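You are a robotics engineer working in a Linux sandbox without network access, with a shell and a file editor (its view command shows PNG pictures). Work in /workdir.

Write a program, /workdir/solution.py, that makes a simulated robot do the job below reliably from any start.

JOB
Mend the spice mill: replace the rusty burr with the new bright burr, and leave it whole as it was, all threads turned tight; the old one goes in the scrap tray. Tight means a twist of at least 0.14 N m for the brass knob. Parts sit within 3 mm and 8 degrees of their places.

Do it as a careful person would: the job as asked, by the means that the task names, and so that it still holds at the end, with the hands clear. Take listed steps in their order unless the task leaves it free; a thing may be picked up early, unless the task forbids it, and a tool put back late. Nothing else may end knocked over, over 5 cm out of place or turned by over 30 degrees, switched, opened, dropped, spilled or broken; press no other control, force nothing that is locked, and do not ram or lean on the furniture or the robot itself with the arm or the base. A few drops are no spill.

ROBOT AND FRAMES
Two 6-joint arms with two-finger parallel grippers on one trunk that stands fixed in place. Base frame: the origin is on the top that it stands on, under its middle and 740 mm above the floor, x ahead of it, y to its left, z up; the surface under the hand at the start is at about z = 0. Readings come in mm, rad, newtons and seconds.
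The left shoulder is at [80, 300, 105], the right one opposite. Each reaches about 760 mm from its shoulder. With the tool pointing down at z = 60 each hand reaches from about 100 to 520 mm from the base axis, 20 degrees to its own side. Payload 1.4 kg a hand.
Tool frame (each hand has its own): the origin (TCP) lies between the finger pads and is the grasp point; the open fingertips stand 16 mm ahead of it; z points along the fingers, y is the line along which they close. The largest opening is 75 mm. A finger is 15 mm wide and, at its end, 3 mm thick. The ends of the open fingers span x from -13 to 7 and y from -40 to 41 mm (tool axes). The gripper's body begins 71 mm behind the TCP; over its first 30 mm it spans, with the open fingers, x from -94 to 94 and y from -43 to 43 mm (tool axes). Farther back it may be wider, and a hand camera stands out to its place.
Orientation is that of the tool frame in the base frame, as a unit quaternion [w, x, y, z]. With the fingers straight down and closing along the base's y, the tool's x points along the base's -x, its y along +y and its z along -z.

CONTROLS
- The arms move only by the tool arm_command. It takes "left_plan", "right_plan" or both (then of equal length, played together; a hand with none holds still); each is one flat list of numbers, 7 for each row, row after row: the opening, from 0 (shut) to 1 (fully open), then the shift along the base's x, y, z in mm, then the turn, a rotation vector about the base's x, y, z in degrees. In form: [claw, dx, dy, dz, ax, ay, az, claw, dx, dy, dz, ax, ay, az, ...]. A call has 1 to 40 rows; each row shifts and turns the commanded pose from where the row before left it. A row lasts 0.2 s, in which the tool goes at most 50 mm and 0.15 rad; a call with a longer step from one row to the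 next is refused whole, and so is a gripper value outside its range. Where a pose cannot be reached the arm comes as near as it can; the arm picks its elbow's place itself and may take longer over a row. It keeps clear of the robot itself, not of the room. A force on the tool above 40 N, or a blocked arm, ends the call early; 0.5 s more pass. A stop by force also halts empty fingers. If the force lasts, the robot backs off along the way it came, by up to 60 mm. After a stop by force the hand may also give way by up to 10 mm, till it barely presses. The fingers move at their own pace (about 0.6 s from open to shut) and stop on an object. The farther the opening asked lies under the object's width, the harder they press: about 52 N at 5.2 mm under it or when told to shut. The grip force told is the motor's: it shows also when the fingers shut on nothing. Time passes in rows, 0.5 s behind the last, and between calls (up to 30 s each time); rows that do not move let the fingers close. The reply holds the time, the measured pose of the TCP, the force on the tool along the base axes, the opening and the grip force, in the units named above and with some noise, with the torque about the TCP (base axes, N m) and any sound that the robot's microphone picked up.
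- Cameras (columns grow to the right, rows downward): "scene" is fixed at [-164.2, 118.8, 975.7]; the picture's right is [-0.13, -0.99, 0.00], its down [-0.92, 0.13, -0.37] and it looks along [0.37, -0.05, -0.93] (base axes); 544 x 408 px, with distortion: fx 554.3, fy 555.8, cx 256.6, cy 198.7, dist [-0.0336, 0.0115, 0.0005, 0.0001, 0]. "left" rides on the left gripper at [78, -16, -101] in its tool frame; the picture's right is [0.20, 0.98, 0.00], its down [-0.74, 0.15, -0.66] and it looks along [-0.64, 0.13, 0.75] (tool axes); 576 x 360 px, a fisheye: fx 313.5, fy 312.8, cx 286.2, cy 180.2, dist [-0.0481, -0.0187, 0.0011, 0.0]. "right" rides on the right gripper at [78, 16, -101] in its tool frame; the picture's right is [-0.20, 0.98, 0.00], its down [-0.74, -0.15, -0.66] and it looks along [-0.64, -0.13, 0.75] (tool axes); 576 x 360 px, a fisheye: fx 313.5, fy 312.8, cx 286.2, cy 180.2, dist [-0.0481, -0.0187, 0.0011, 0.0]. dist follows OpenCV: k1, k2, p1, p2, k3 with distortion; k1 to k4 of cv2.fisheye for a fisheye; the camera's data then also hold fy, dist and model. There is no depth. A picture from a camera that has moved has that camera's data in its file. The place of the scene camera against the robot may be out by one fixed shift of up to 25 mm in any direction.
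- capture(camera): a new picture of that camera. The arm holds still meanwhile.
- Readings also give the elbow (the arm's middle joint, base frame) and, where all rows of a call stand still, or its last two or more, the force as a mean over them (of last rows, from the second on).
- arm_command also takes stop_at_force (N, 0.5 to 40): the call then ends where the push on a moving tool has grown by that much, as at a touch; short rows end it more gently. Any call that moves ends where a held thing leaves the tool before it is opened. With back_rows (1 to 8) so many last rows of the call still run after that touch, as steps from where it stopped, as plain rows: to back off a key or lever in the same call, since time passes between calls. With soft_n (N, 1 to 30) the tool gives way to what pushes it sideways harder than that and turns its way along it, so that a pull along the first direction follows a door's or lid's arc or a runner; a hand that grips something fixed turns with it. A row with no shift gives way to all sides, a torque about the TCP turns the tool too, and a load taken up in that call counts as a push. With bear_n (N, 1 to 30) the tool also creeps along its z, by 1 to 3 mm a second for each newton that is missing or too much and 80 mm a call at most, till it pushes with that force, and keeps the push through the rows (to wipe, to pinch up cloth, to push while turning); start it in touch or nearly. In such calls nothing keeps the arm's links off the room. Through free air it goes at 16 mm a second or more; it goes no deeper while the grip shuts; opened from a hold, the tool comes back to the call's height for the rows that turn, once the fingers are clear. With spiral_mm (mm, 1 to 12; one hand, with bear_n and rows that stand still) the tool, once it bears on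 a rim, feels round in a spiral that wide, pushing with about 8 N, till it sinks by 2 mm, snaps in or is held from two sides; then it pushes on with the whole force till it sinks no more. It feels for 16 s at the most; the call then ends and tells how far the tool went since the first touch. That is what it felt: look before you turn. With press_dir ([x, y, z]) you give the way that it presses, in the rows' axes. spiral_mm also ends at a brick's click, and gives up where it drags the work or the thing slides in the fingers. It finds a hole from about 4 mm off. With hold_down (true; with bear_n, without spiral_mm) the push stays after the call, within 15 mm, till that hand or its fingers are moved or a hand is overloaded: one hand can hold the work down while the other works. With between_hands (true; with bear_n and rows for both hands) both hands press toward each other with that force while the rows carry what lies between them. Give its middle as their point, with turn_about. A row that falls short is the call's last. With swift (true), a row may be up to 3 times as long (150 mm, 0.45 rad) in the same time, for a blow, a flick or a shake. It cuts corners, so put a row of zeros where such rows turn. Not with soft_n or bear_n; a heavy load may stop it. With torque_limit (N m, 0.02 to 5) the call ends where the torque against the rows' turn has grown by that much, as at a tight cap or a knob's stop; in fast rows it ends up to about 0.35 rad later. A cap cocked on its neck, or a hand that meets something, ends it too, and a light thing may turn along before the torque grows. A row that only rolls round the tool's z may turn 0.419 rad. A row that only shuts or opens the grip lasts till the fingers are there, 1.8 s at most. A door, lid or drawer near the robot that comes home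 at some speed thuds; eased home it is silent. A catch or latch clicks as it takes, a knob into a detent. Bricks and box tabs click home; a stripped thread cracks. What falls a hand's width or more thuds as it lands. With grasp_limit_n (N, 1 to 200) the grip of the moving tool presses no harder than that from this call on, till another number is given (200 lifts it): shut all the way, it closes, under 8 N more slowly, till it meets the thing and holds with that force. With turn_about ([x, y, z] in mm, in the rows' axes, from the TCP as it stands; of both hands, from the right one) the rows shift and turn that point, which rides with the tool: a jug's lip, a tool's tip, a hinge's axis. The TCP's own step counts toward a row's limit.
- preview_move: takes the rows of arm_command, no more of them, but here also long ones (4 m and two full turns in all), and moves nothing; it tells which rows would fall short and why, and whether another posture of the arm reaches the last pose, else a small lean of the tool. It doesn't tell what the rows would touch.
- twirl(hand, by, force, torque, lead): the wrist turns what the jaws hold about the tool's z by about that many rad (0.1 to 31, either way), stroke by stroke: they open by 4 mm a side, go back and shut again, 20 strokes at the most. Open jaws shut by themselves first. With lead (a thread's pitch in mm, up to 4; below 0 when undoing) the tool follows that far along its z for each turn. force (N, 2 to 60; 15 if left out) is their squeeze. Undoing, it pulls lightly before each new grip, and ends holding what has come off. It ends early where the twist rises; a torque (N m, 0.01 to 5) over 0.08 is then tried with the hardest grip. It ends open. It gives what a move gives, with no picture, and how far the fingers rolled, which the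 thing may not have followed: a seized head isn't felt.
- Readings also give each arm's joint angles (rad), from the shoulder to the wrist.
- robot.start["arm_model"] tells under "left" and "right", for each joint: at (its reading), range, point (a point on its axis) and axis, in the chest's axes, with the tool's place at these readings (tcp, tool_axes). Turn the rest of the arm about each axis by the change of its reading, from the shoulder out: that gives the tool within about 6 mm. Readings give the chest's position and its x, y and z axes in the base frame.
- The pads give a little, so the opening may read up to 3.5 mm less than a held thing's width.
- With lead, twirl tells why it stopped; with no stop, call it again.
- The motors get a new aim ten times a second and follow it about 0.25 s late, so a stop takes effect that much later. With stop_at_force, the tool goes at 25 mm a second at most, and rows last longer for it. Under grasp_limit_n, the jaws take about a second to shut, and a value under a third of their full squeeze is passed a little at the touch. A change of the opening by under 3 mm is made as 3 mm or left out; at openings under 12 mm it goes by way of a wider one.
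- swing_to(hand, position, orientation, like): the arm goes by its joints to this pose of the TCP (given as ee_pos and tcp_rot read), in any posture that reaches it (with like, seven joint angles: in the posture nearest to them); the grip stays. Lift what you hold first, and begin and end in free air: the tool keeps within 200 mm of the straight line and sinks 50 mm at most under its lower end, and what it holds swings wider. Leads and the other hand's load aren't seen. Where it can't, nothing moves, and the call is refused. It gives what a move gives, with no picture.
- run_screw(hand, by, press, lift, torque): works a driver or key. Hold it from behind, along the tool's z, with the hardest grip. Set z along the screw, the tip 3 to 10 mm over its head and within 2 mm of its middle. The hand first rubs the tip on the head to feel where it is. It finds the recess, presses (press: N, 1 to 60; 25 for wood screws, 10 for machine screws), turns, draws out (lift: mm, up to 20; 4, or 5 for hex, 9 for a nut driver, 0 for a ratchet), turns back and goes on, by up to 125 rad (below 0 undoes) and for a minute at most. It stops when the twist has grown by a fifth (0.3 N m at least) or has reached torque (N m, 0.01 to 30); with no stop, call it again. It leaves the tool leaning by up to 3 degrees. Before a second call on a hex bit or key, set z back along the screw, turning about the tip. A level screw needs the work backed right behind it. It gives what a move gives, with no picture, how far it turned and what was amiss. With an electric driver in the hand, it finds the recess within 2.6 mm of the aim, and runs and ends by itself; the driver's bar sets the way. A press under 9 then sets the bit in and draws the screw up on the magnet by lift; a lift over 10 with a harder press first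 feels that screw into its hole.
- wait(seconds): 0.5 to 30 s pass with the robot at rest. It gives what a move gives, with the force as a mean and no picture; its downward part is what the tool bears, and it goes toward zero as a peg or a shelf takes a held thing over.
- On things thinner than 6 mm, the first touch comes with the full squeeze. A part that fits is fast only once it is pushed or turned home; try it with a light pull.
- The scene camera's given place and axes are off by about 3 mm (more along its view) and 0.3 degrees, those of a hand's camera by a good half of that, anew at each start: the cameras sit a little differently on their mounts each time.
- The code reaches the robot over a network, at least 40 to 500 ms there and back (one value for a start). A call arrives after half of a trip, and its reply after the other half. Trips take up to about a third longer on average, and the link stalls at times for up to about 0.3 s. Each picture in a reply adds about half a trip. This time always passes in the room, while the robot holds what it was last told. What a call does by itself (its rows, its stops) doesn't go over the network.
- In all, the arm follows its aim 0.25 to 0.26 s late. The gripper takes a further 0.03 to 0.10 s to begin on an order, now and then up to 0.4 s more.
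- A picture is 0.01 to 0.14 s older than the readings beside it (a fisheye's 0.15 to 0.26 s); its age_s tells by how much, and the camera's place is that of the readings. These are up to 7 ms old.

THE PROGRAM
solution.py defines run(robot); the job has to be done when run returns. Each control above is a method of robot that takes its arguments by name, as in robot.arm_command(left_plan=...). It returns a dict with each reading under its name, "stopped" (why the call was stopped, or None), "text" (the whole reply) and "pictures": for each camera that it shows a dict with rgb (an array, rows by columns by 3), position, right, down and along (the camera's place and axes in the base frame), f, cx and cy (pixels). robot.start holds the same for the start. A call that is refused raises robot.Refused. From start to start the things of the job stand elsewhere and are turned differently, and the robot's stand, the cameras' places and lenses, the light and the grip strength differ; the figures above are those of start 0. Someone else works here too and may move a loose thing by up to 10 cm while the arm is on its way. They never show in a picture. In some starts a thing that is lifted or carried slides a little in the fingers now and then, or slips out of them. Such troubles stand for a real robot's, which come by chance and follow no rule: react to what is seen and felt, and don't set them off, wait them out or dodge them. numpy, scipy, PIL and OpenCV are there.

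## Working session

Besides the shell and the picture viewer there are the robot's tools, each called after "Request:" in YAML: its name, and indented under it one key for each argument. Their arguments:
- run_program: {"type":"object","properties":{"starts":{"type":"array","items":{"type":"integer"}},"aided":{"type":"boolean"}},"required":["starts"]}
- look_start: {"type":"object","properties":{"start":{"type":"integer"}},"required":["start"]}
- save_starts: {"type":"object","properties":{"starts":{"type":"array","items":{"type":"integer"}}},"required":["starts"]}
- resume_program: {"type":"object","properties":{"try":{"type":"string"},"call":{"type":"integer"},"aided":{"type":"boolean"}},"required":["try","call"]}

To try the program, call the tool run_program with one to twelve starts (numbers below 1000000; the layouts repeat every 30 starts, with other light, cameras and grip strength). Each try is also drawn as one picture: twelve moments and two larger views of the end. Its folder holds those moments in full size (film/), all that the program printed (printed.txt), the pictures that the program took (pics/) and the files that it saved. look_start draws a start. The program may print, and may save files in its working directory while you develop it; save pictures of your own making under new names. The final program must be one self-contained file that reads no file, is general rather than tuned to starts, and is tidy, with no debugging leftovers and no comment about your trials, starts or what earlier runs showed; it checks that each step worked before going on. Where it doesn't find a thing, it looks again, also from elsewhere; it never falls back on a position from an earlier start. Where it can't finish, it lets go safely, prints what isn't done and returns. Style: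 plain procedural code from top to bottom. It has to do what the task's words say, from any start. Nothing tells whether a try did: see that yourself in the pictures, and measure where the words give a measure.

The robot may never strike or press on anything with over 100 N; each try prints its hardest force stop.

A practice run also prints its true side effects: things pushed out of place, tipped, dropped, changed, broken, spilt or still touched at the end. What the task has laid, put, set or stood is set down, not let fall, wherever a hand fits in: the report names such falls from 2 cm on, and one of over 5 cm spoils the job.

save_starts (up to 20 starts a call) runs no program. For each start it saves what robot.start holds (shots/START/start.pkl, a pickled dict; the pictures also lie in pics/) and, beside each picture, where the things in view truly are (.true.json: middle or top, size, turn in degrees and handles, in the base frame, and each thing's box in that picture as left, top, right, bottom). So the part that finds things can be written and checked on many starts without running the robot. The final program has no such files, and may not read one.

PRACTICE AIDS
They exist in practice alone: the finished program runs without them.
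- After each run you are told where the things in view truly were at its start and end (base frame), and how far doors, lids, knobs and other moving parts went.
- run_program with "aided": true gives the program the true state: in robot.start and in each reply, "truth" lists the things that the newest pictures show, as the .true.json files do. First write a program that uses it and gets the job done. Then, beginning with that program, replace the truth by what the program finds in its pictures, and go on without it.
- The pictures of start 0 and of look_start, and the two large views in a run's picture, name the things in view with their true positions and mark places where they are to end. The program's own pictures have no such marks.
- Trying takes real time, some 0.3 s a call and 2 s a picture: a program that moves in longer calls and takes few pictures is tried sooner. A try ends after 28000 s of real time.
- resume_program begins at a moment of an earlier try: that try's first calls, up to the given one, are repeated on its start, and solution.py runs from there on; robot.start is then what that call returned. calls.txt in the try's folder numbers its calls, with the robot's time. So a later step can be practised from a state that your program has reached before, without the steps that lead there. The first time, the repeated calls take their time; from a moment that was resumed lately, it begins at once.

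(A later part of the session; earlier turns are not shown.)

```bash
cd /workdir; cat dev/c_shapes.py dev/d_vision.py
```

```text
# ---------------------------------------------------------------- shapes, as unions of convex solids

def solid(points):
    points = np.asarray(points, float)
    return SimpleNamespace(corners=points, planes=np.unique(ConvexHull(points).equations.round(5), axis=0),
                           mark=np.ptp(points, axis=0).min() < 0.1)


def turned(*profile, at=(0, 0)):
    """A solid of revolution from (radius, height) pairs."""
    a = np.arange(36) * np.pi / 18
    return solid(np.vstack([np.c_[at[0] + r * np.cos(a), at[1] + r * np.sin(a), np.full(36, z)]
                            for r, z in profile]))


def block(xs, ys, zs):
    return solid([(x, y, z) for x in xs for y in ys for z in zs])


def ring(radius, z):
    """A mark: an edge that lies on a face."""
    return turned((radius, z - 0.01), (radius, z))


def square(half, z):
    return block((-half, half), (-half, half), (z - 0.01, z))


def placed(shape, T):
    out = []
    for piece in shape:
        normals = piece.planes[:, :3] @ T[:3, :3].T
        out.append(SimpleNamespace(corners=apply(T, piece.corners), mark=piece.mark,
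                                   planes=np.c_[normals, piece.planes[:, 3] - normals @ T[:3, 3]]))
    return out


def scatter(shape):
    """Points on and in a shape's pieces."""
    corners = [piece.corners if len(piece.corners) <= 8 else piece.corners[::6] for piece in shape if not piece.mark]
    points = [(c[:, None] + (c - c[:, None]) * t).reshape(-1, 3) for c in corners for t in (0.25, 0.5)]
    return np.unique(np.vstack(points).round(1), axis=0)


def gripper(gap):
    """Both fingers, then the body, in the tool's axes."""
    tip = np.array([[5.8, 0.1, 15.6], [6.4, 2.7, 15.7], [-4.6, 0.1, 15.6], [-4.6, 2.1, 15.6]])
    knee = np.array([[6.7, 7.5, -12.1], [6.7, 0.4, -12.1], [-17.8, 0.1, 1.1], [-17.8, 4.1, 1.1]])
    root = np.array([[7.3, 20.7, -45.2], [7, 22, -55], [7, 2, -55], [-52, 2.1, -41.1], [-52, 14, -41.1]])
    fingers = [solid((np.vstack(part) + (0, gap / 2, 0)) * (1, side, 1))
               for side in (1, -1) for part in ((tip, knee), (knee, root))]
    return fingers + [block((-90, 10), (-62, 62), (-100, -52))]


def hand_points(gap):
    """Points all over the hand, in the tool's axes: fingers, palm, wrist and camera."""
    webs = [solid([(x, side * (gap / 2 + y), z) for x, z in ((8, -57), (8, -42), (-50, -35), (-95, -57))
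                   for y in (0, 30)]) for side in (1, -1)]
    return scatter(gripper(gap)[:4] + webs + [block((-95, 9), (-44, 44), (-100, -57)),
                                             block((-85, 0), (-45, 45), (-215, -100)),
                                             block((64, 100), (-32, 32), (-126, -88))])


# The mill's frame lies on its axis, level with the rim; its spout points along -x.
RIM = 78.0
MILL = placed([turned((46, 0), (46, 4.3), (28, 12)), turned((28, 12), (27.5, 42.5)),
               turned((27.5, 42.5), (52, 74.7), (52, 78)), ring(48, 78), block((-12, 12), (-64, 64), (0, 4.2)),
               solid([(x, y, z) for x, z in ((-25, 24.4), (-57.4, 11.2), (-28.8, 33.5), (-61.1, 20.3))
                      for y in (-12.2, 12.2)])], shift(z=-RIM))
# The loose parts' frames lie on their axes, at their feet.
KNOB = [turned((14.9, 6), (14.9, 16.5), (13.3, 20)), turned((10, 0), (10, 6)), ring(13.1, 20), ring(4.35, 20),
        ring(9.9, 0), ring(4.35, 0), ring(14.8, 6)]
CRANK = [block((-14, 14), (-14, 14), (0, 8.2)), block((14, 77), (-6.8, 6.8), (0, 4.8)), square(7.7, 8.2),
         turned((5.2, 4.8), (11.9, 22.3), (11.9, 35), (4.8, 41), at=(70, 0))]
BURR = [turned((17.2, 0), (17.2, 5.5), (11.6, 24)), turned((11.1, 24), (11.1, 62)),
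        block((-7.5, 7.5), (-7.5, 7.5), (62, 71.5)), ring(4.5, 71.5), square(7.4, 71.5), ring(11.1, 62), square(7.6, 62)]
SHAFT = [turned((3.9, 42 - RIM), (3.9, 126 - RIM))]
TRAY = [block((-65, 65), (-50, 50), (0, 4)), block((-65, 65), (-50, -45), (0, 25)), block((-65, 65), (45, 50), (0, 25)),
        block((-65, -60), (-50, 50), (0, 25)), block((60, 65), (-50, 50), (0, 25))]
TRUNK = [turned((52, 0), (52, 40), (36, 110)), turned((24, 110), (24, 600))] + [
    piece for y in (300, -300) for piece in (block((22, 98), (y - 102, y + 102), (0, 12)), turned((52, 12), (52, 140), at=(60, y)))]
SHOULDERS = [turned((70, 0), (70, 150), at=(60, y)) for y in (300, -300)]
BURR_SEAT, CRANK_SEAT, KNOB_SEAT, SHAFT_TIP, TRAY_FLOOR = 42.0, 104.0, 114.0, 126.0, 4.0


def new_thing(name, parts, seat, grips, rests):
    """A loose part of the mill.

    parts: (shape, colour cue) pairs; seat: the height of its foot in the mill;
    grips: (point, width, whether it is round about z) for the fingers;
    rests: the turns (degrees) from upright in which it stays lying.
    """
    shape = [piece for part in parts for piece in part[0]]
    points = scatter(shape)
    return SimpleNamespace(name=name, parts=parts, shape=shape, points=points, middle=(points.min(0) + points.max(0)) / 2,
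                           seat=seat, grips=grips, rests=[frame(rot(np.radians(turn))) for turn in [(0, 0, 0), *rests]],
                           T=None, mounted=False, last_seen=None, in_hand=None, grip=None, width=None)


def new_things():
    burr = BURR_SEAT, [((0, 0, 48), 22, True), ((0, 0, 57), 22, True)], [(0, 96.5, 0)]
    return SimpleNamespace(
        knob=new_thing("knob", [(KNOB, "brass")], KNOB_SEAT, [((0, 0, 12), 30, True)], [(0, 90, 0), (0, 180, 0)]),
        crank=new_thing("crank", [(CRANK[:3], "black"), (CRANK[3:], "wood")], CRANK_SEAT,
                        [((0, 0, 4), 28, False), ((70, 0, 29), 24, True)], [(92, 0, 0), (-92, 0, 0), (0, -157.5, 0)]),
        rusty=new_thing("rusty burr", [(BURR, "rust")], *burr),
        bright=new_thing("bright burr", [(BURR, None)], *burr))


def resting(thing, attitude, spot):
    """The frame of a thing that lies in that attitude with its middle over spot."""
    turn = frame(attitude[:3, :3])
    x, y, _ = apply(turn, thing.middle)
    return shift(*spot - np.array([x, y, apply(turn, thing.points)[:, 2].min()])) @ turn


def settled(thing, T, floor):
    """Where a thing comes to rest that is let go at T, close above the height floor."""
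    turn = min((tilt(rest) - tilt(T) for rest in thing.rests), key=abs)
    attitude = frame(rot(unit(np.cross(UP, T[:3, 2])) * np.radians(turn))) @ T
    return resting(thing, attitude, np.r_[apply(T, thing.middle)[:2], floor])


# ---------------------------------------------------------------- pictures

def project(view, points):
    """Pixels of points that are given in the camera's axes."""
    lens, k = view.lens, view.lens["dist"]
    x, y, z = points[..., 0], points[..., 1], points[..., 2]
    if lens["model"] == "fisheye":
        r = np.hypot(x, y) + 1e-9
        t = np.arctan2(r, z)
        s = t * (1 + k[0] * t ** 2 + k[1] * t ** 4 + k[2] * t ** 6 + k[3] * t ** 8) / r
        u, v = x * s, y * s
    else:
        x, y = x / z, y / z
        r2 = x * x + y * y
        s = 1 + k[0] * r2 + k[1] * r2 ** 2 + k[4] * r2 ** 3
        u = x * s + 2 * k[2] * x * y + k[3] * (r2 + 2 * x * x)
        v = y * s + 2 * k[3] * x * y + k[2] * (r2 + 2 * y * y)
    return np.stack([lens["f"] * u + lens["cx"], lens["fy"] * v + lens["cy"]], -1)


def pixels(view, points):
    return project(view, apply(inv(view.camera), points))


def sight_lines(view, uv):
    """Unit directions, in the base axes, of the lines of sight through pixels."""
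    lens = view.lens
    K = np.array([[lens["f"], 0, lens["cx"]], [0, lens["fy"], lens["cy"]], [0, 0, 1]])
    undistort = cv2.fisheye.undistortPoints if lens["model"] == "fisheye" else cv2.undistortPoints
    flat = undistort(np.asarray(uv, float).reshape(-1, 1, 2), K, np.array(lens["dist"], float)).reshape(-1, 2)
    return unit(np.c_[flat, np.ones(len(flat))]) @ view.camera[:3, :3].T


def at_height(view, uv, z):
    lines, eye = sight_lines(view, uv), view.camera[:3, 3]
    return eye + lines * ((z - eye[2]) / np.minimum(lines[:, 2:], -1e-3))


def lookup(image, uv):
    uv = np.asarray(uv, np.float32)
    flat = uv.reshape(-1, uv.shape[-2], 2)
    out = np.concatenate([cv2.remap(image, flat[k:k + 30000], None, cv2.INTER_LINEAR, borderMode=cv2.BORDER_REPLICATE)
                          for k in range(0, len(flat), 30000)])
    return out.reshape(uv.shape[:-1] + image.shape[2:])


def in_picture(view, uv, margin=4):
    height, width = view.rgb.shape[:2]
    inside = (uv[..., 0] > margin) & (uv[..., 0] < width - margin) & (uv[..., 1] > margin) & (uv[..., 1] < height - margin)
    if view.lens["model"] == "fisheye":
        inside &= np.hypot(uv[..., 0] - view.lens["cx"], uv[..., 1] - view.lens["cy"]) < 290
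    return inside


def entry(piece, eye, points, grow):
    """How far along the way from eye to each point the grown piece begins (inf where it is missed)."""
    start = piece.planes[:, :3] @ eye + piece.planes[:, 3] - grow
    slope = (points - eye) @ piece.planes[:, :3].T
    with np.errstate(divide="ignore", invalid="ignore"):
        t = -start / slope
    enter, leave = np.where(slope < 0, t, 0).max(1), np.where(slope >= 0, t, np.inf).min(1)
    return np.where(enter < leave, enter, np.inf)


def outline(view, shape, T, others=(), spacing=2.0):
    """Visible points of the contours of a shape at T: in its own axes, as pixels, with outward normals."""
    to_camera, eye = inv(view.camera) @ T, apply(inv(T), view.camera[:3, 3])
    points, along, owner = [], [], []
    for k, piece in enumerate(shape):
        seen = apply(to_camera, piece.corners)
        flat = view.lens["f"] * seen[:, :2] / np.maximum(seen[:, 2:], 5)
        loop = cv2.convexHull(flat.astype(np.float32), returnPoints=False).ravel()
        loop = np.r_[loop, loop[0]]
        run = np.r_[0, np.cumsum(np.linalg.norm(np.diff(project(view, seen[loop]), axis=0), axis=1) + 1e-6)]
        stops = np.arange(min(spacing, run[-1]) / 2, run[-1], spacing)
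        edge = np.searchsorted(run, stops) - 1
        way = np.diff(piece.corners[loop], axis=0)[edge]
        points.append(piece.corners[loop[edge]] + way * ((stops - run[edge]) / np.diff(run)[edge])[:, None])
        along.append(unit(way))
        owner.append(np.full(len(stops), k))
    points, along, owner = np.vstack(points), np.vstack(along), np.concatenate(owner)
    uv = project(view, apply(to_camera, points))
    shown, outer = in_picture(view, uv) & (apply(to_camera, points)[:, 2] > 10), np.ones(len(points), bool)
    marks = np.array([piece.mark for piece in shape])[owner]
    for k, piece in enumerate(shape):
        if not piece.mark:
            depth = np.where(owner == k, np.inf, entry(piece, eye, points, np.where(marks, -0.3, 0.4)[:, None]))
            shown &= depth > 1
            outer &= np.isinf(depth) & ~marks
    for piece in others:
        if not piece.mark:
            shown &= entry(piece, view.camera[:3, 3], apply(T, points), 1.0) > 1
    tangent = unit(project(view, apply(to_camera, points + 0.1 * along)) - uv)
    return SimpleNamespace(points=points[shown], uv=uv[shown], normals=np.c_[tangent[:, 1], -tangent[:, 0]][shown],
                           outer=outer[shown])


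def outlines(view, parts, T, others, spacing):
    """The colour cue and the outline of each of parts, (shape, cue) pairs, that shows."""
    for k, (shape, cue) in enumerate(parts):
        around = [piece for j, part in enumerate(parts) if j != k for piece in placed(part[0], T)]
        line = outline(view, shape, T, [*others, *around], spacing)
        if len(line.uv):
            yield cue, line


def cue_edges(cue, uv, normals, reach):
    """For each contour point: where, along its normal, the cue drops most, and by how much."""
    s = np.arange(-reach - 3, reach + 3.1, 0.5)
    total = np.cumsum(lookup(cue, uv[:, None] + normals[:, None] * s[:, None]), axis=1)
    drop, s = (2 * total[:, 6:-6] - total[:, :-12] - total[:, 12:]) / 6, s[6:-6] + 0.25
    best = np.argmax(drop * np.exp(-(s / reach) ** 2 / 4), axis=1)
    return s[best], drop[np.arange(len(best)), best]


def colour_edges(rgb, uv, normals):
    """For each contour point: the nearby step in colour, to a fraction of a pixel, and its size."""
    s = np.arange(-3.5, 3.6, 0.25)
    line = lookup(rgb, uv[:, None] + normals[:, None] * s[:, None])
    step = line[:, 2:8].mean(1) - line[:, -8:-2].mean(1)
    level, s = np.einsum("nsk,nk->ns", line, unit(step)), s[2:-2]
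    slope = np.maximum(level[:, :-4] - level[:, 4:], 0)
    peak = s[np.argmax(slope * np.exp(-s * s / 8), axis=1)]
    slope = np.maximum(slope - 0.4 * slope.max(1, keepdims=True), 0) * (np.abs(s - peak[:, None]) < 1.6)
    return (slope * s).sum(1) / (slope.sum(1) + 1e-9), np.linalg.norm(step, axis=1)


def edge_gradient(view, T, points, normals):
    """How each contour point moves along its normal as the shape at T shifts and turns."""
    to_camera, world = inv(view.camera), apply(T, points)
    uv = project(view, apply(to_camera, world))
    slope = np.stack([((project(view, apply(to_camera, world + 0.01 * e)) - uv) * normals).sum(1) * 100
                      for e in np.eye(3)], 1)
    return uv, np.c_[slope, np.cross(world - T[:3, 3], slope)]


def ramp(x, low, high):
    return np.clip((x - low) / (high - low), 0, 1).astype(np.float32)


def cover(view, pieces):
    """The pixels that pieces take up, with a narrow border."""
    mask = np.zeros(view.rgb.shape[:2], np.uint8)
    for piece in pieces:
        points = apply(inv(view.camera), scatter([piece])) if not piece.mark else np.zeros((0, 3))
        points = points[unit(points)[:, 2] > 0.3]
        if len(points) > 2:
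            cv2.fillConvexPoly(mask, cv2.convexHull(project(view, points).astype(np.int32)), 1)
    return cv2.dilate(mask, np.ones((7, 7))) > 0


def new_view(picture, camera, hidden):
    """A picture with its colours judged against the table's, which fills most of it."""
    view = SimpleNamespace(lens=picture, rgb=picture["rgb"].astype(np.float32), camera=camera, hidden=hidden)
    height, width = view.rgb.shape[:2]
    grid = np.stack(np.meshgrid(np.arange(width), np.arange(height)), -1)
    view.free = ~cover(view, hidden) & in_picture(view, grid, 0)
    spots = grid[::6, ::6][view.free[::6, ::6]]
    ground = at_height(view, spots, 0)
    near = np.hypot(ground[:, 0] - 150, ground[:, 1] / 2) < 250
    spots = spots[near] if near.sum() > 200 else spots
    logs = np.log(cv2.GaussianBlur(view.rgb, (0, 0), 0.7) + 8)
    channels = np.dstack([logs.mean(2), logs[..., 0] - logs[..., 1], logs[..., 1] - logs[..., 2]])
    light, red, yellow = np.moveaxis(channels - np.median(channels[spots[:, 1], spots[:, 0]], axis=0), 2, 0)
    view.light, view.red, view.yellow = light, red, yellow
    view.cues = {"red": (0.6 * ramp(red, 0.06, 0.18) + 0.4 * ramp(red, 0.18, 0.45)) * ramp(yellow, 0.45, 0.2)
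                 * ramp(red - yellow, 0, 0.1),
                 "brass": ramp(yellow, 0.3, 0.6),
                 "rust": ramp(red, 0.2, 0.35) * ramp(yellow, 0.08, 0.18) * ramp(yellow, 0.65, 0.5),
                 "wood": ramp(yellow, 0.05, 0.12) * ramp(red, 0.02, 0.06) * ramp(light, -0.4, -0.1),
                 "black": ramp(light, -0.6, -1.0) * ramp(red, 0.35, 0.15) * ramp(yellow, 0.45, 0.25)}
    return view


def fit(view, parts, T, spread, reaches, others=()):
    """Moves the frame T of parts, (shape, cue) pairs, till their contours lie on the picture's edges.

    spread is how far T may be out (mm, degrees); reaches (pixels) are the searches, from wide to fine.
    """
    first, prior = T, np.diag(1 / np.r_[spread[:3], np.radians(spread[3:])] ** 2)
    for reach in reaches:
        points, normals, targets, weights = [], [], [], []
        for cue, line in outlines(view, parts, T, [*view.hidden, *others], 2.0 if reach < 6 else 4.0):
            if cue is None or reach < 3:
                offset, contrast = colour_edges(view.rgb, line.uv, line.normals)
                weight = ramp(contrast, 4, 25)
            else:
                offset, drop = cue_edges(view.cues[cue], line.uv, line.normals, reach)
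                weight = ramp(drop, 0.2, 0.5) * line.outer
            points.append(line.points)
            normals.append(line.normals)
            targets.append(line.uv + line.normals * offset[:, None])
            weights.append(weight)
        if not points:
            return SimpleNamespace(T=first, information=prior, count=0, support=0.0)
        points, normals, targets, weights = map(np.concatenate, (points, normals, targets, weights))
        noise = max(0.5, reach / 4)
        for _ in range(4):
            uv, J = edge_gradient(view, T, points, normals)
            miss = ((targets - uv) * normals).sum(1)
            w = weights / (1 + (miss / noise) ** 2) / (2 * noise) ** 2
            information = J.T @ (J * w[:, None]) + prior
            T = displaced(T, np.linalg.solve(information, J.T @ (w * miss) - prior @ difference(first, T)))
    return SimpleNamespace(T=T, information=information, count=len(miss),
                           support=float(np.mean((np.abs(miss) < 1.5 * noise) & (weights > 0.2))))


def edge_strength(view, mask=True, grow=1):
    """For eight directions, stacked one under the other: how clearly the colour changes that way at each pixel."""
    logs = np.log(cv2.GaussianBlur(view.rgb, (0, 0), 0.9) + 25)
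    gx, gy = (cv2.Sobel(logs, cv2.CV_32F, *order, scale=1 / 8) for order in ((1, 0), (0, 1)))
    layers = []
    for a in np.arange(8) * np.pi / 8:
        across, along = (np.linalg.norm(gx * float(np.cos(b)) + gy * float(np.sin(b)), axis=2) for b in (a, a + np.pi / 2))
        layers.append(np.sqrt(ramp(across - along, 0.004, 0.08)) * (view.free & mask))
    return cv2.dilate(np.vstack(layers), np.ones((grow, grow)))


def likeness(view, strength, parts, T, shifts=np.zeros((1, 3)), others=()):
    """How well parts, moved from T by each of shifts, suit the picture's edges and colours."""
    to_camera, total, count = inv(view.camera), np.zeros(len(shifts)), 8
    for cue, line in outlines(view, parts, T, others, 4.0):
        seen = apply(to_camera @ T, line.points) + (shifts @ to_camera[:3, :3].T)[:, None]
        uv = project(view, seen.astype(np.float32))
        layer = np.round(np.arctan2(line.normals[:, 1], line.normals[:, 0]) * 8 / np.pi) % 8
        score = lookup(strength, uv + np.c_[0 * layer, layer * view.rgb.shape[0]])
        if cue:
            inside, outside = (lookup(view.cues[cue], uv + side * line.normals) for side in (-3, 3))
            score = 0.6 * score + 0.4 * np.where(line.outer, inside - outside, np.maximum(inside, outside))
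        total, count = total + (score * in_picture(view, uv)).sum(1), count + len(line.uv)
    return total / count


def convincing(parts):
    """The likeness from which on parts count as seen; edges alone must suit better than edges and colour."""
    return 0.45 if parts[0][1] else 0.6


def slide(view, parts, T, span, others=()):
    """Shifts T across the line of sight, by up to span pixels, to where the parts' contours suit their cues best."""
    steps = np.arange(-span, span + 1, 2)
    shifts = np.stack(np.meshgrid(steps, steps), -1).reshape(-1, 1, 2)
    score = -1e-3 * np.linalg.norm(shifts[:, 0], axis=1)
    for shape, cue in parts:
        line = outline(view, shape, T, others, 5.0)
        uv, out = line.uv[line.outer], line.normals[line.outer] * 3
        if cue and len(uv):
            image = cv2.blur(view.cues[cue] * view.free, (3, 3))
            score += (lookup(image, uv - out + shifts) - lookup(image, uv + out + shifts)).sum(1)
    eye = view.camera[:3, 3]
    line = sight_lines(view, pixels(view, T[:3, 3]) + shifts[np.argmax(score)])[0]
    return frame(T[:3, :3], eye + line * np.linalg.norm(T[:3, 3] - eye)), score.max()
```

```bash
cd /workdir; cat dev/e_plan.py dev/g_hand.py
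```

```text
# ---------------------------------------------------------------- keeping clear

REST = np.radians([-25.0, -36.0, 112.0, 80.0, 90.0, 0.0])
TRAVEL_MARGIN = 16.0


def on_mill(job, z, yaw=0.0):
    """A frame on the mill's axis at height z."""
    return shift(*job.mill[:2, 3], z) @ spin(yaw)


def nearest_arm(job):
    return min(job.arms, key=lambda arm: distance(arm, job.mill[:3, 3]))


def placed_things(job, but=()):
    """The pieces of all parts whose places are known and that are not in a hand."""
    left_out = [*but, *(arm.load for arm in job.arms)]
    return [piece for thing in vars(job.things).values() if thing.T is not None and not any(thing is other for other in left_out)
            for piece in placed(thing.shape, thing.T)]


def standing_about(job, but=()):
    return placed_things(job, but) + ([] if job.tray is None else placed(TRAY, job.tray))


def lost(job):
    return [thing for thing in vars(job.things).values() if thing.T is None]


def obstacles(job, but=(), mill=True):
    """What the hand must not touch. It also keeps to the near side of the work, where the leaflet does not stand."""
    pieces = standing_about(job, but) + TRUNK + SHOULDERS + job.unknown
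    if lost(job) or job.tray is None:
        pieces.append(UNSEEN)
    if mill and job.mill is not None:
        pieces += placed(MILL + SHAFT, job.mill)
    frames = [job.mill, job.tray] + [thing.T for thing in vars(job.things).values()]
    far = max([250] + [T[0, 3] for T in frames if T is not None]) + 80
    pieces.append(solid([(x, y, z) for x, z in ((far, 0), (far + 180, 500), (1000, 0), (1000, 500)) for y in (-900, 900)]))
    return bundle(pieces)


def bundle(pieces):
    planes = [piece.planes for piece in pieces if not piece.mark]
    return np.vstack(planes).astype(np.float32), np.cumsum([0] + [len(p) for p in planes[:-1]])


def clearance(scene, points):
    planes, firsts = scene
    return np.maximum.reduceat(planes[:, :3] @ points.T.astype(np.float32) + planes[:, 3:], firsts).min()


def moving_points(arm):
    points = hand_points(arm.opening if arm.load is None else arm.gap)
    return points if arm.load is None else np.vstack([points, apply(arm.load.in_hand, arm.load.points)])


def route(job, arm, goal):
    """A joint path to the angles goal: up as far as needed, across and down; None if there is no free one."""
    scene, points = obstacles(job), moving_points(arm)

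    def column(q, height):
        T = pose(arm, q)
        rise = height - T[2, 3]
        return [q] + ((trace(arm, between(T, shift(z=rise) @ T), q, give=60) or []) if rise > 5 else [])

    def free(q, margin):
        moved = apply(pose(arm, q), points)
        return min(clearance(scene, moved), moved[:, 2].min()) > margin

    for height in (0, 80, 120, 160, 195, 230, 270):
        up, down = column(arm.q, height), column(goal, height)[::-1]
        count = int(np.abs(down[0] - up[-1]).max() / 0.09) + 1
        across = [up[-1] + (down[0] - up[-1]) * k / count for k in range(count + 1)]
        if all(free(q, TRAVEL_MARGIN) for q in across[::2] + across[1::2]):
            return up[1:] + across + down
    return None


def travel(job, arm, goal):
    """Takes the arm to the joint angles goal, once the other arm has made room."""
    for other in job.arms:
        if other is not arm and not other.resting:
            rest(job, other)
    lead_to(job, arm, goal)


def lead_to(job, arm, goal):
    arm.resting = False
    follow(arm, route(job, arm, goal))


def rest(job, arm):
    lead_to(job, arm, REST)
    arm.resting = True


def go(job, arm, T, within=None, give=8.0):
    travel(job, arm, within_reach(arm, joints_for(arm, T, give=give)))
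    if within:
        move(arm, T, within, give=give)


# ---------------------------------------------------------------- choosing grasps and places

def grasps(thing, leans):
    """Ways to take the thing with level jaws: the tool's frame G, its lean, the point gripped and the width there."""
    T, floor = thing.T, apply(thing.T, thing.points)[:, 2].min()
    tips = np.array([[x, 0, 16] for x in (-5, 7)])
    for point, width, is_round in thing.grips:
        if is_round:
            yaws = np.arange(0, 360, 15) if abs(T[2, 2]) > 0.9 else heading(T[:3, 2]) + np.array([0, 180])
        else:
            yaws = heading(T[:3, 1]) + np.array([90, -90]) if abs(T[2, 1]) < 0.25 else []
        for yaw in yaws:
            for lean in leans:
                G = tool_pose(apply(T, point), yaw, lean)
                G = G @ shift(z=min(0, (floor + 0.5 - apply(G, tips)[:, 2].min()) / G[2, 2]))
                yield SimpleNamespace(G=G, lean=lean, point=point, width=width)


def jaw_frame(in_hand, point):
    """A frame, in the tool's axes, midway between the jaws at the point gripped: z is the thing's axis, y the jaws' line."""
    z = unit(in_hand[:3, 2] * (1, 0, 1))
    return frame(np.c_[np.cross((0, 1, 0), z), (0, 1, 0), z], apply(in_hand, point) * (1, 0, 1))


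def gripped(in_hand, point):
    """A thing's frame in the hand once the jaws have squared it and drawn it to their middle."""
    jaws = jaw_frame(in_hand, point)
    return jaws @ spin(heading((inv(jaws) @ in_hand)[:3, 0])) @ inv(shift(*point))


def backed(G):
    """Where the hand waits before it takes a thing at G, and after it has let go of it."""
    return G @ shift(z=-55)


def awkwardness(arm, G):
    """How far a tool frame is from the arm's easiest ones."""
    turn = wrap(heading(np.cross(G[:3, 1], UP)) - facing(arm, G[:3, 3]))
    return (turn / 70) ** 2 + ((distance(arm, G[:3, 3]) - 240) / 150) ** 2


def whim(job):
    """A cost by chance, so that what has just failed is tried in another way."""
    return job.failures * job.random.random()


@lru_cache
def open_hand(opening):
    return hand_points(opening)


def above_table(G):
    points = open_hand(50)
    return apply(G, points[points[:, 2] < -20])[:, 2].min() > 6


def hand_room(arm, scene, G, opening):
    """How far the open hand stays from everything at G and behind it; negative if it cannot get there."""
    if not above_table(G) or joints_for(arm, G) is None or joints_for(arm, backed(G), give=12) is None:
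        return -1.0
    return min(clearance(scene, apply(T, open_hand(opening))) for T in (G, G @ shift(z=-28), backed(G)))


def choose_grasp(job, thing, leans, serves, arms=None):
    """The best of the thing's grasps, with its arm, such that serves(arm, in_hand) holds; or None."""
    scene = obstacles(job, but=[thing] + mounted(job) * thing.mounted, mill=not thing.mounted)
    itself, best = bundle(placed(thing.shape, thing.T)), None
    options = [(awkwardness(arm, grasp.G) + abs(grasp.lean - leans[0]) / 25 + 0.02 * grasp.G[2, 3] + whim(job), arm, grasp)
               for arm in arms or job.arms for grasp in grasps(thing, leans)]
    for cost, arm, grasp in sorted(options, key=lambda option: option[0]):
        if best and cost > best.cost:
            break
        room = hand_room(arm, scene, grasp.G, grasp.width + 20)
        cost += max(0, 22 - room) / 4
        if room > 2 and (best is None or cost < best.cost) and clearance(itself, apply(grasp.G, open_hand(grasp.width + 20))) > 1 \
                and serves(arm, gripped(inv(grasp.G) @ thing.T, grasp.point)):
            best = SimpleNamespace(**vars(grasp), cost=cost, arm=arm)
    return best


def mounted(job):
    return [thing for thing in vars(job.things).values() if thing.mounted]


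def can_lift(job, arm, in_hand, yaw, low, high):
    """Whether the arm can move a thing, held like this, along the mill's axis."""
    return all(joints_for(arm, on_mill(job, z, yaw) @ inv(in_hand)) is not None for z in (high, low))


def choose_place(job, arm, thing, in_hand, spots, attitude):
    """The best frame for setting a held thing down in that attitude on one of spots, (cost, point) pairs; or None."""
    if not above_table(resting(thing, attitude, spots[0][1]) @ inv(in_hand)):
        return None
    scene, options, best = obstacles(job, but=[thing]), [], (np.inf, None)
    yaw = heading(np.cross((attitude @ inv(in_hand))[:3, 1], UP))
    for cost, spot in spots:
        for turn in range(-90, 91, 30):
            T = resting(thing, spin(facing(arm, spot) + turn - yaw) @ attitude, spot)
            options.append((cost + awkwardness(arm, T @ inv(in_hand)) + whim(job), T, spot))
    for cost, T, spot in sorted(options, key=lambda option: option[0]):
        if cost > best[0]:
            break
        room = hand_room(arm, scene, T @ inv(in_hand), 50)
        if spot[2] == 0:
            room = min(room, clearance(scene, apply(T, thing.points)) - 20)
        cost += max(0, 25 - room) / 4
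        if room > 4 and cost < best[0]:
            best = (cost, T)
    return best[1]


def free_spots(job, arm, thing):
    """Places on the table where a thing is out of the way, each with its cost, cheapest near the mill."""
    scene, worker = obstacles(job, but=[thing]), nearest_arm(job)
    loose = [other.T[:2, 3] for other in vars(job.things).values() if other is not thing and not other.mounted]
    spots = []
    for x in range(100, 340, 25):
        for y in range(-400, 401, 25):
            spot = np.array([x, y, 0.0])
            if 150 < distance(arm, spot) < 380 and clearance(scene, spot + [[0, 0, 10], [0, 0, 70]]) > 60:
                crowding = sum(max(0, 140 - np.linalg.norm(spot[:2] - other)) for other in loose)
                remoteness = np.linalg.norm(spot[:2] - job.mill[:2, 3]) / 2 + max(0, distance(worker, spot) - 360)
                spots.append(((crowding + remoteness) / 30, spot))
    if not spots:
        raise Trouble(f"there is no free place for the {thing.name}")
    return sorted(spots, key=lambda spot: spot[0])[:40]


# ---------------------------------------------------------------- taking things and setting them down

def lose(thing):
    thing.T, thing.last_seen, thing.mounted = None, apply(thing.T, thing.middle), False


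def upright(thing):
    return tilt(thing.T) < 15


def relocate(job, thing, view):
    """Corrects a loose thing's frame by a close picture; tells whether the thing is about where it was noted."""
    near = apply(thing.T, thing.middle)
    T = spot_bore(job, view, near) if thing is job.things.bright and upright(thing) else spot_lying(job, view, thing, near)
    if T is None:
        lose(thing)
    else:
        thing.T = settled(thing, T, apply(T, thing.points)[:, 2].min())
    return T is not None


def in_hand_look(arm, view):
    """Measures how the load sits in the fingers, where it may have slid or swung; tells whether it was seen well."""
    thing = arm.load
    jaws = jaw_frame(thing.in_hand, thing.grip)
    view = SimpleNamespace(**{**vars(view), "camera": inv(jaws) @ arm.mount, "hidden": placed(gripper(arm.gap), inv(jaws))})
    first, pads = inv(jaws) @ gripped(thing.in_hand, thing.grip), apply(inv(jaws), (0, 0, 8))
    slides = np.array([(x, 0, z) for x in np.arange(-7, 7.1, 1) for z in np.arange(-14, 7.1, 1)])
    strength, starts = edge_strength(view), []
    for swing in range(-30, 31, 3):
        T = shift(*pads) @ frame(rot([0, np.radians(swing), 0])) @ shift(*-pads) @ first
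        scores = likeness(view, strength, [(thing.shape, None)], T, slides, view.hidden)
        scores -= 0.002 * (np.linalg.norm(slides, axis=1) + abs(swing) / 2)
        starts.append((scores.max(), shift(*slides[np.argmax(scores)]) @ T))
    starts = [first] + [T for _, T in sorted(starts, key=lambda start: -start[0])[:3]]
    found = max((fit(view, thing.parts, T, (3, 0.4, 3, 0.5, 4, 8), (2, 2, 2, 2)) for T in starts), key=lambda one: one.support)
    if found.support > 0.5:
        thing.in_hand = jaws @ found.T
    return found


def foot(arm):
    """The frame of the thing in the hand."""
    return pose(arm) @ arm.load.in_hand


def holder(job, thing):
    return next((arm for arm in job.arms if arm.load is thing), None)


def close_on(arm, thing, width, force=200):
    set_opening(arm, 0, grasp_limit_n=force)
    if abs(arm.gap - width) > 6:
        set_opening(arm, width + 20)
        lose(thing)
        raise Trouble(f"the fingers did not close on the {thing.name}")


def take_hold(arm, thing, point):
    thing.in_hand, thing.grip, thing.width, arm.load = gripped(inv(pose(arm)) @ thing.T, point), point, arm.gap, thing


def take(job, thing, planned):
    """Goes to a thing, looks at it once more and grips it; tells whether it still lay as noted."""
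    def change(grasp):
        return np.linalg.norm(difference(planned.G, grasp.G) * (1, 1, 1, 50, 50, 50))

    arm, noted = planned.arm, tilt(thing.T)
    set_opening(arm, planned.width + 20)
    go(job, arm, backed(planned.G), give=13)
    view = look(arm)
    if thing.mounted:
        sight_mill(job, view)
    elif not relocate(job, thing, view) or abs(tilt(thing.T) - noted) > 20:
        return False
    grasp = min((grasp for grasp in grasps(thing, [planned.lean]) if grasp.point == planned.point), key=change, default=None)
    if grasp is None or change(grasp) > 15:
        return False
    move(arm, grasp.G @ shift(z=-24), within=1.2)
    push(arm, [(grasp.G, 0 * UP, 6)])
    relax(arm)
    close_on(arm, thing, grasp.width)
    take_hold(arm, thing, grasp.point)
    return True


def lift(arm, rise):
    """Draws the load straight up."""
    start = pose(arm)
    for pull in (0.5, 4, 8):
        push(arm, [(shift(z=rise) @ start, pull * UP, int(rise / 7) + 2)])
        if pose(arm)[2, 3] > start[2, 3] + rise - 7:
            arm.load.mounted = False
            return
    raise Trouble(f"the {arm.load.name} does not come up")


def lower(arm, T):
    """Lowers the load to T, or a little farther, till it rests; gives its height above T."""
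    for depth in (1, 6, 11):
        goal = shift(z=-depth) @ T @ inv(arm.load.in_hand)
        push(arm, [(goal, 0 * UP, int(max(pose(arm)[2, 3] - goal[2, 3], 0) / 6) + 3), (goal, -3 * UP, 2)])
        if bearing(arm) > 2.5:
            break
    relax(arm)
    return foot(arm)[2, 3] - T[2, 3]


def let_go(arm):
    thing = arm.load
    thing.T, arm.load = foot(arm), None
    set_opening(arm, thing.width + 20)
    move(arm, backed(pose(arm)), stride=12, give=30)


def set_down(job, arm, T):
    """Puts the load down at T and looks whether it has stayed there."""
    thing, planned = arm.load, T @ inv(arm.load.in_hand)
    go(job, arm, shift(z=28) @ planned, give=12)
    in_hand_look(arm, look(arm))
    if not above_table(T @ inv(thing.in_hand)):
        T = resting(thing, planned @ thing.in_hand, np.r_[apply(T, thing.middle)[:2], floor_at(job, T[:3, 3])])
    move(arm, shift(z=14) @ T @ inv(thing.in_hand), within=2, give=15)
    if lower(arm, T) > 10:
        lift(arm, 30)
        raise Trouble(f"something is in the way of the {thing.name}")
    let_go(arm)
    thing.T = settled(thing, thing.T, floor_at(job, apply(T, thing.middle)))
    relocate(job, thing, look(arm))


def place_for(job, arm, thing, in_hand, spots, tilts):
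    """A frame on one of spots in which level jaws can put the thing down with about the first of tilts that can be had."""
    attitudes = [frame((tool_pose((0, 0, 0), 0, lean) @ in_hand)[:3, :3]) for lean in range(-56, 61, 2)]
    attitudes = [T for T in attitudes if abs(apply(T, thing.middle * (1, 1, 0))[2]) < 15]
    for wanted in tilts:
        for attitude in sorted(attitudes, key=lambda T: abs(tilt(T) - wanted))[::2]:
            T = choose_place(job, arm, thing, in_hand, spots, attitude) if abs(tilt(attitude) - wanted) < 17 else None
            if T is not None:
                return T
    return None


def park(job, arm):
    """Puts the load down on the table: upright, or else as near to upright as it will rest."""
    thing = arm.load
    T = place_for(job, arm, thing, thing.in_hand, free_spots(job, arm, thing), map(tilt, [*thing.rests, foot(arm)]))
    if T is None:
        raise Trouble(f"there is no free place for the {thing.name}")
    set_down(job, arm, T)


def rearrange(job, thing):
    """Turns a fallen thing a quarter turn toward upright; where no hand can do that, moves it to a better place."""
    def rights(arm, in_hand):
        return place_for(job, arm, thing, in_hand, free_spots(job, arm, thing), [90 * (tilt(thing.T) > 130)]) is not None

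    grasp = None if upright(thing) else choose_grasp(job, thing, (44, 38, 32, -34, -28), rights)
    grasp = grasp or choose_grasp(job, thing, (0, 15, -15, 30, -30, 44), lambda *_: True)
    if grasp is None:
        raise Trouble(f"no hand can take the {thing.name} where it lies")
    if take(job, thing, grasp):
        lift(grasp.arm, 25)
        park(job, grasp.arm)


def fetch(job, thing, leans, serves, arms=None, lying=False):
    """Takes a thing such that serves(arm, in_hand) holds, after righting it unless it may be lying; gives the arm."""
    for _ in range(12):
        if thing.T is None:
            find(job, thing)
        grasp = choose_grasp(job, thing, leans, serves, arms) if lying or upright(thing) else None
        if grasp is None:
            rearrange(job, thing)
        elif take(job, thing, grasp):
            return grasp.arm
    raise Trouble(f"the {thing.name} cannot be taken up")
```

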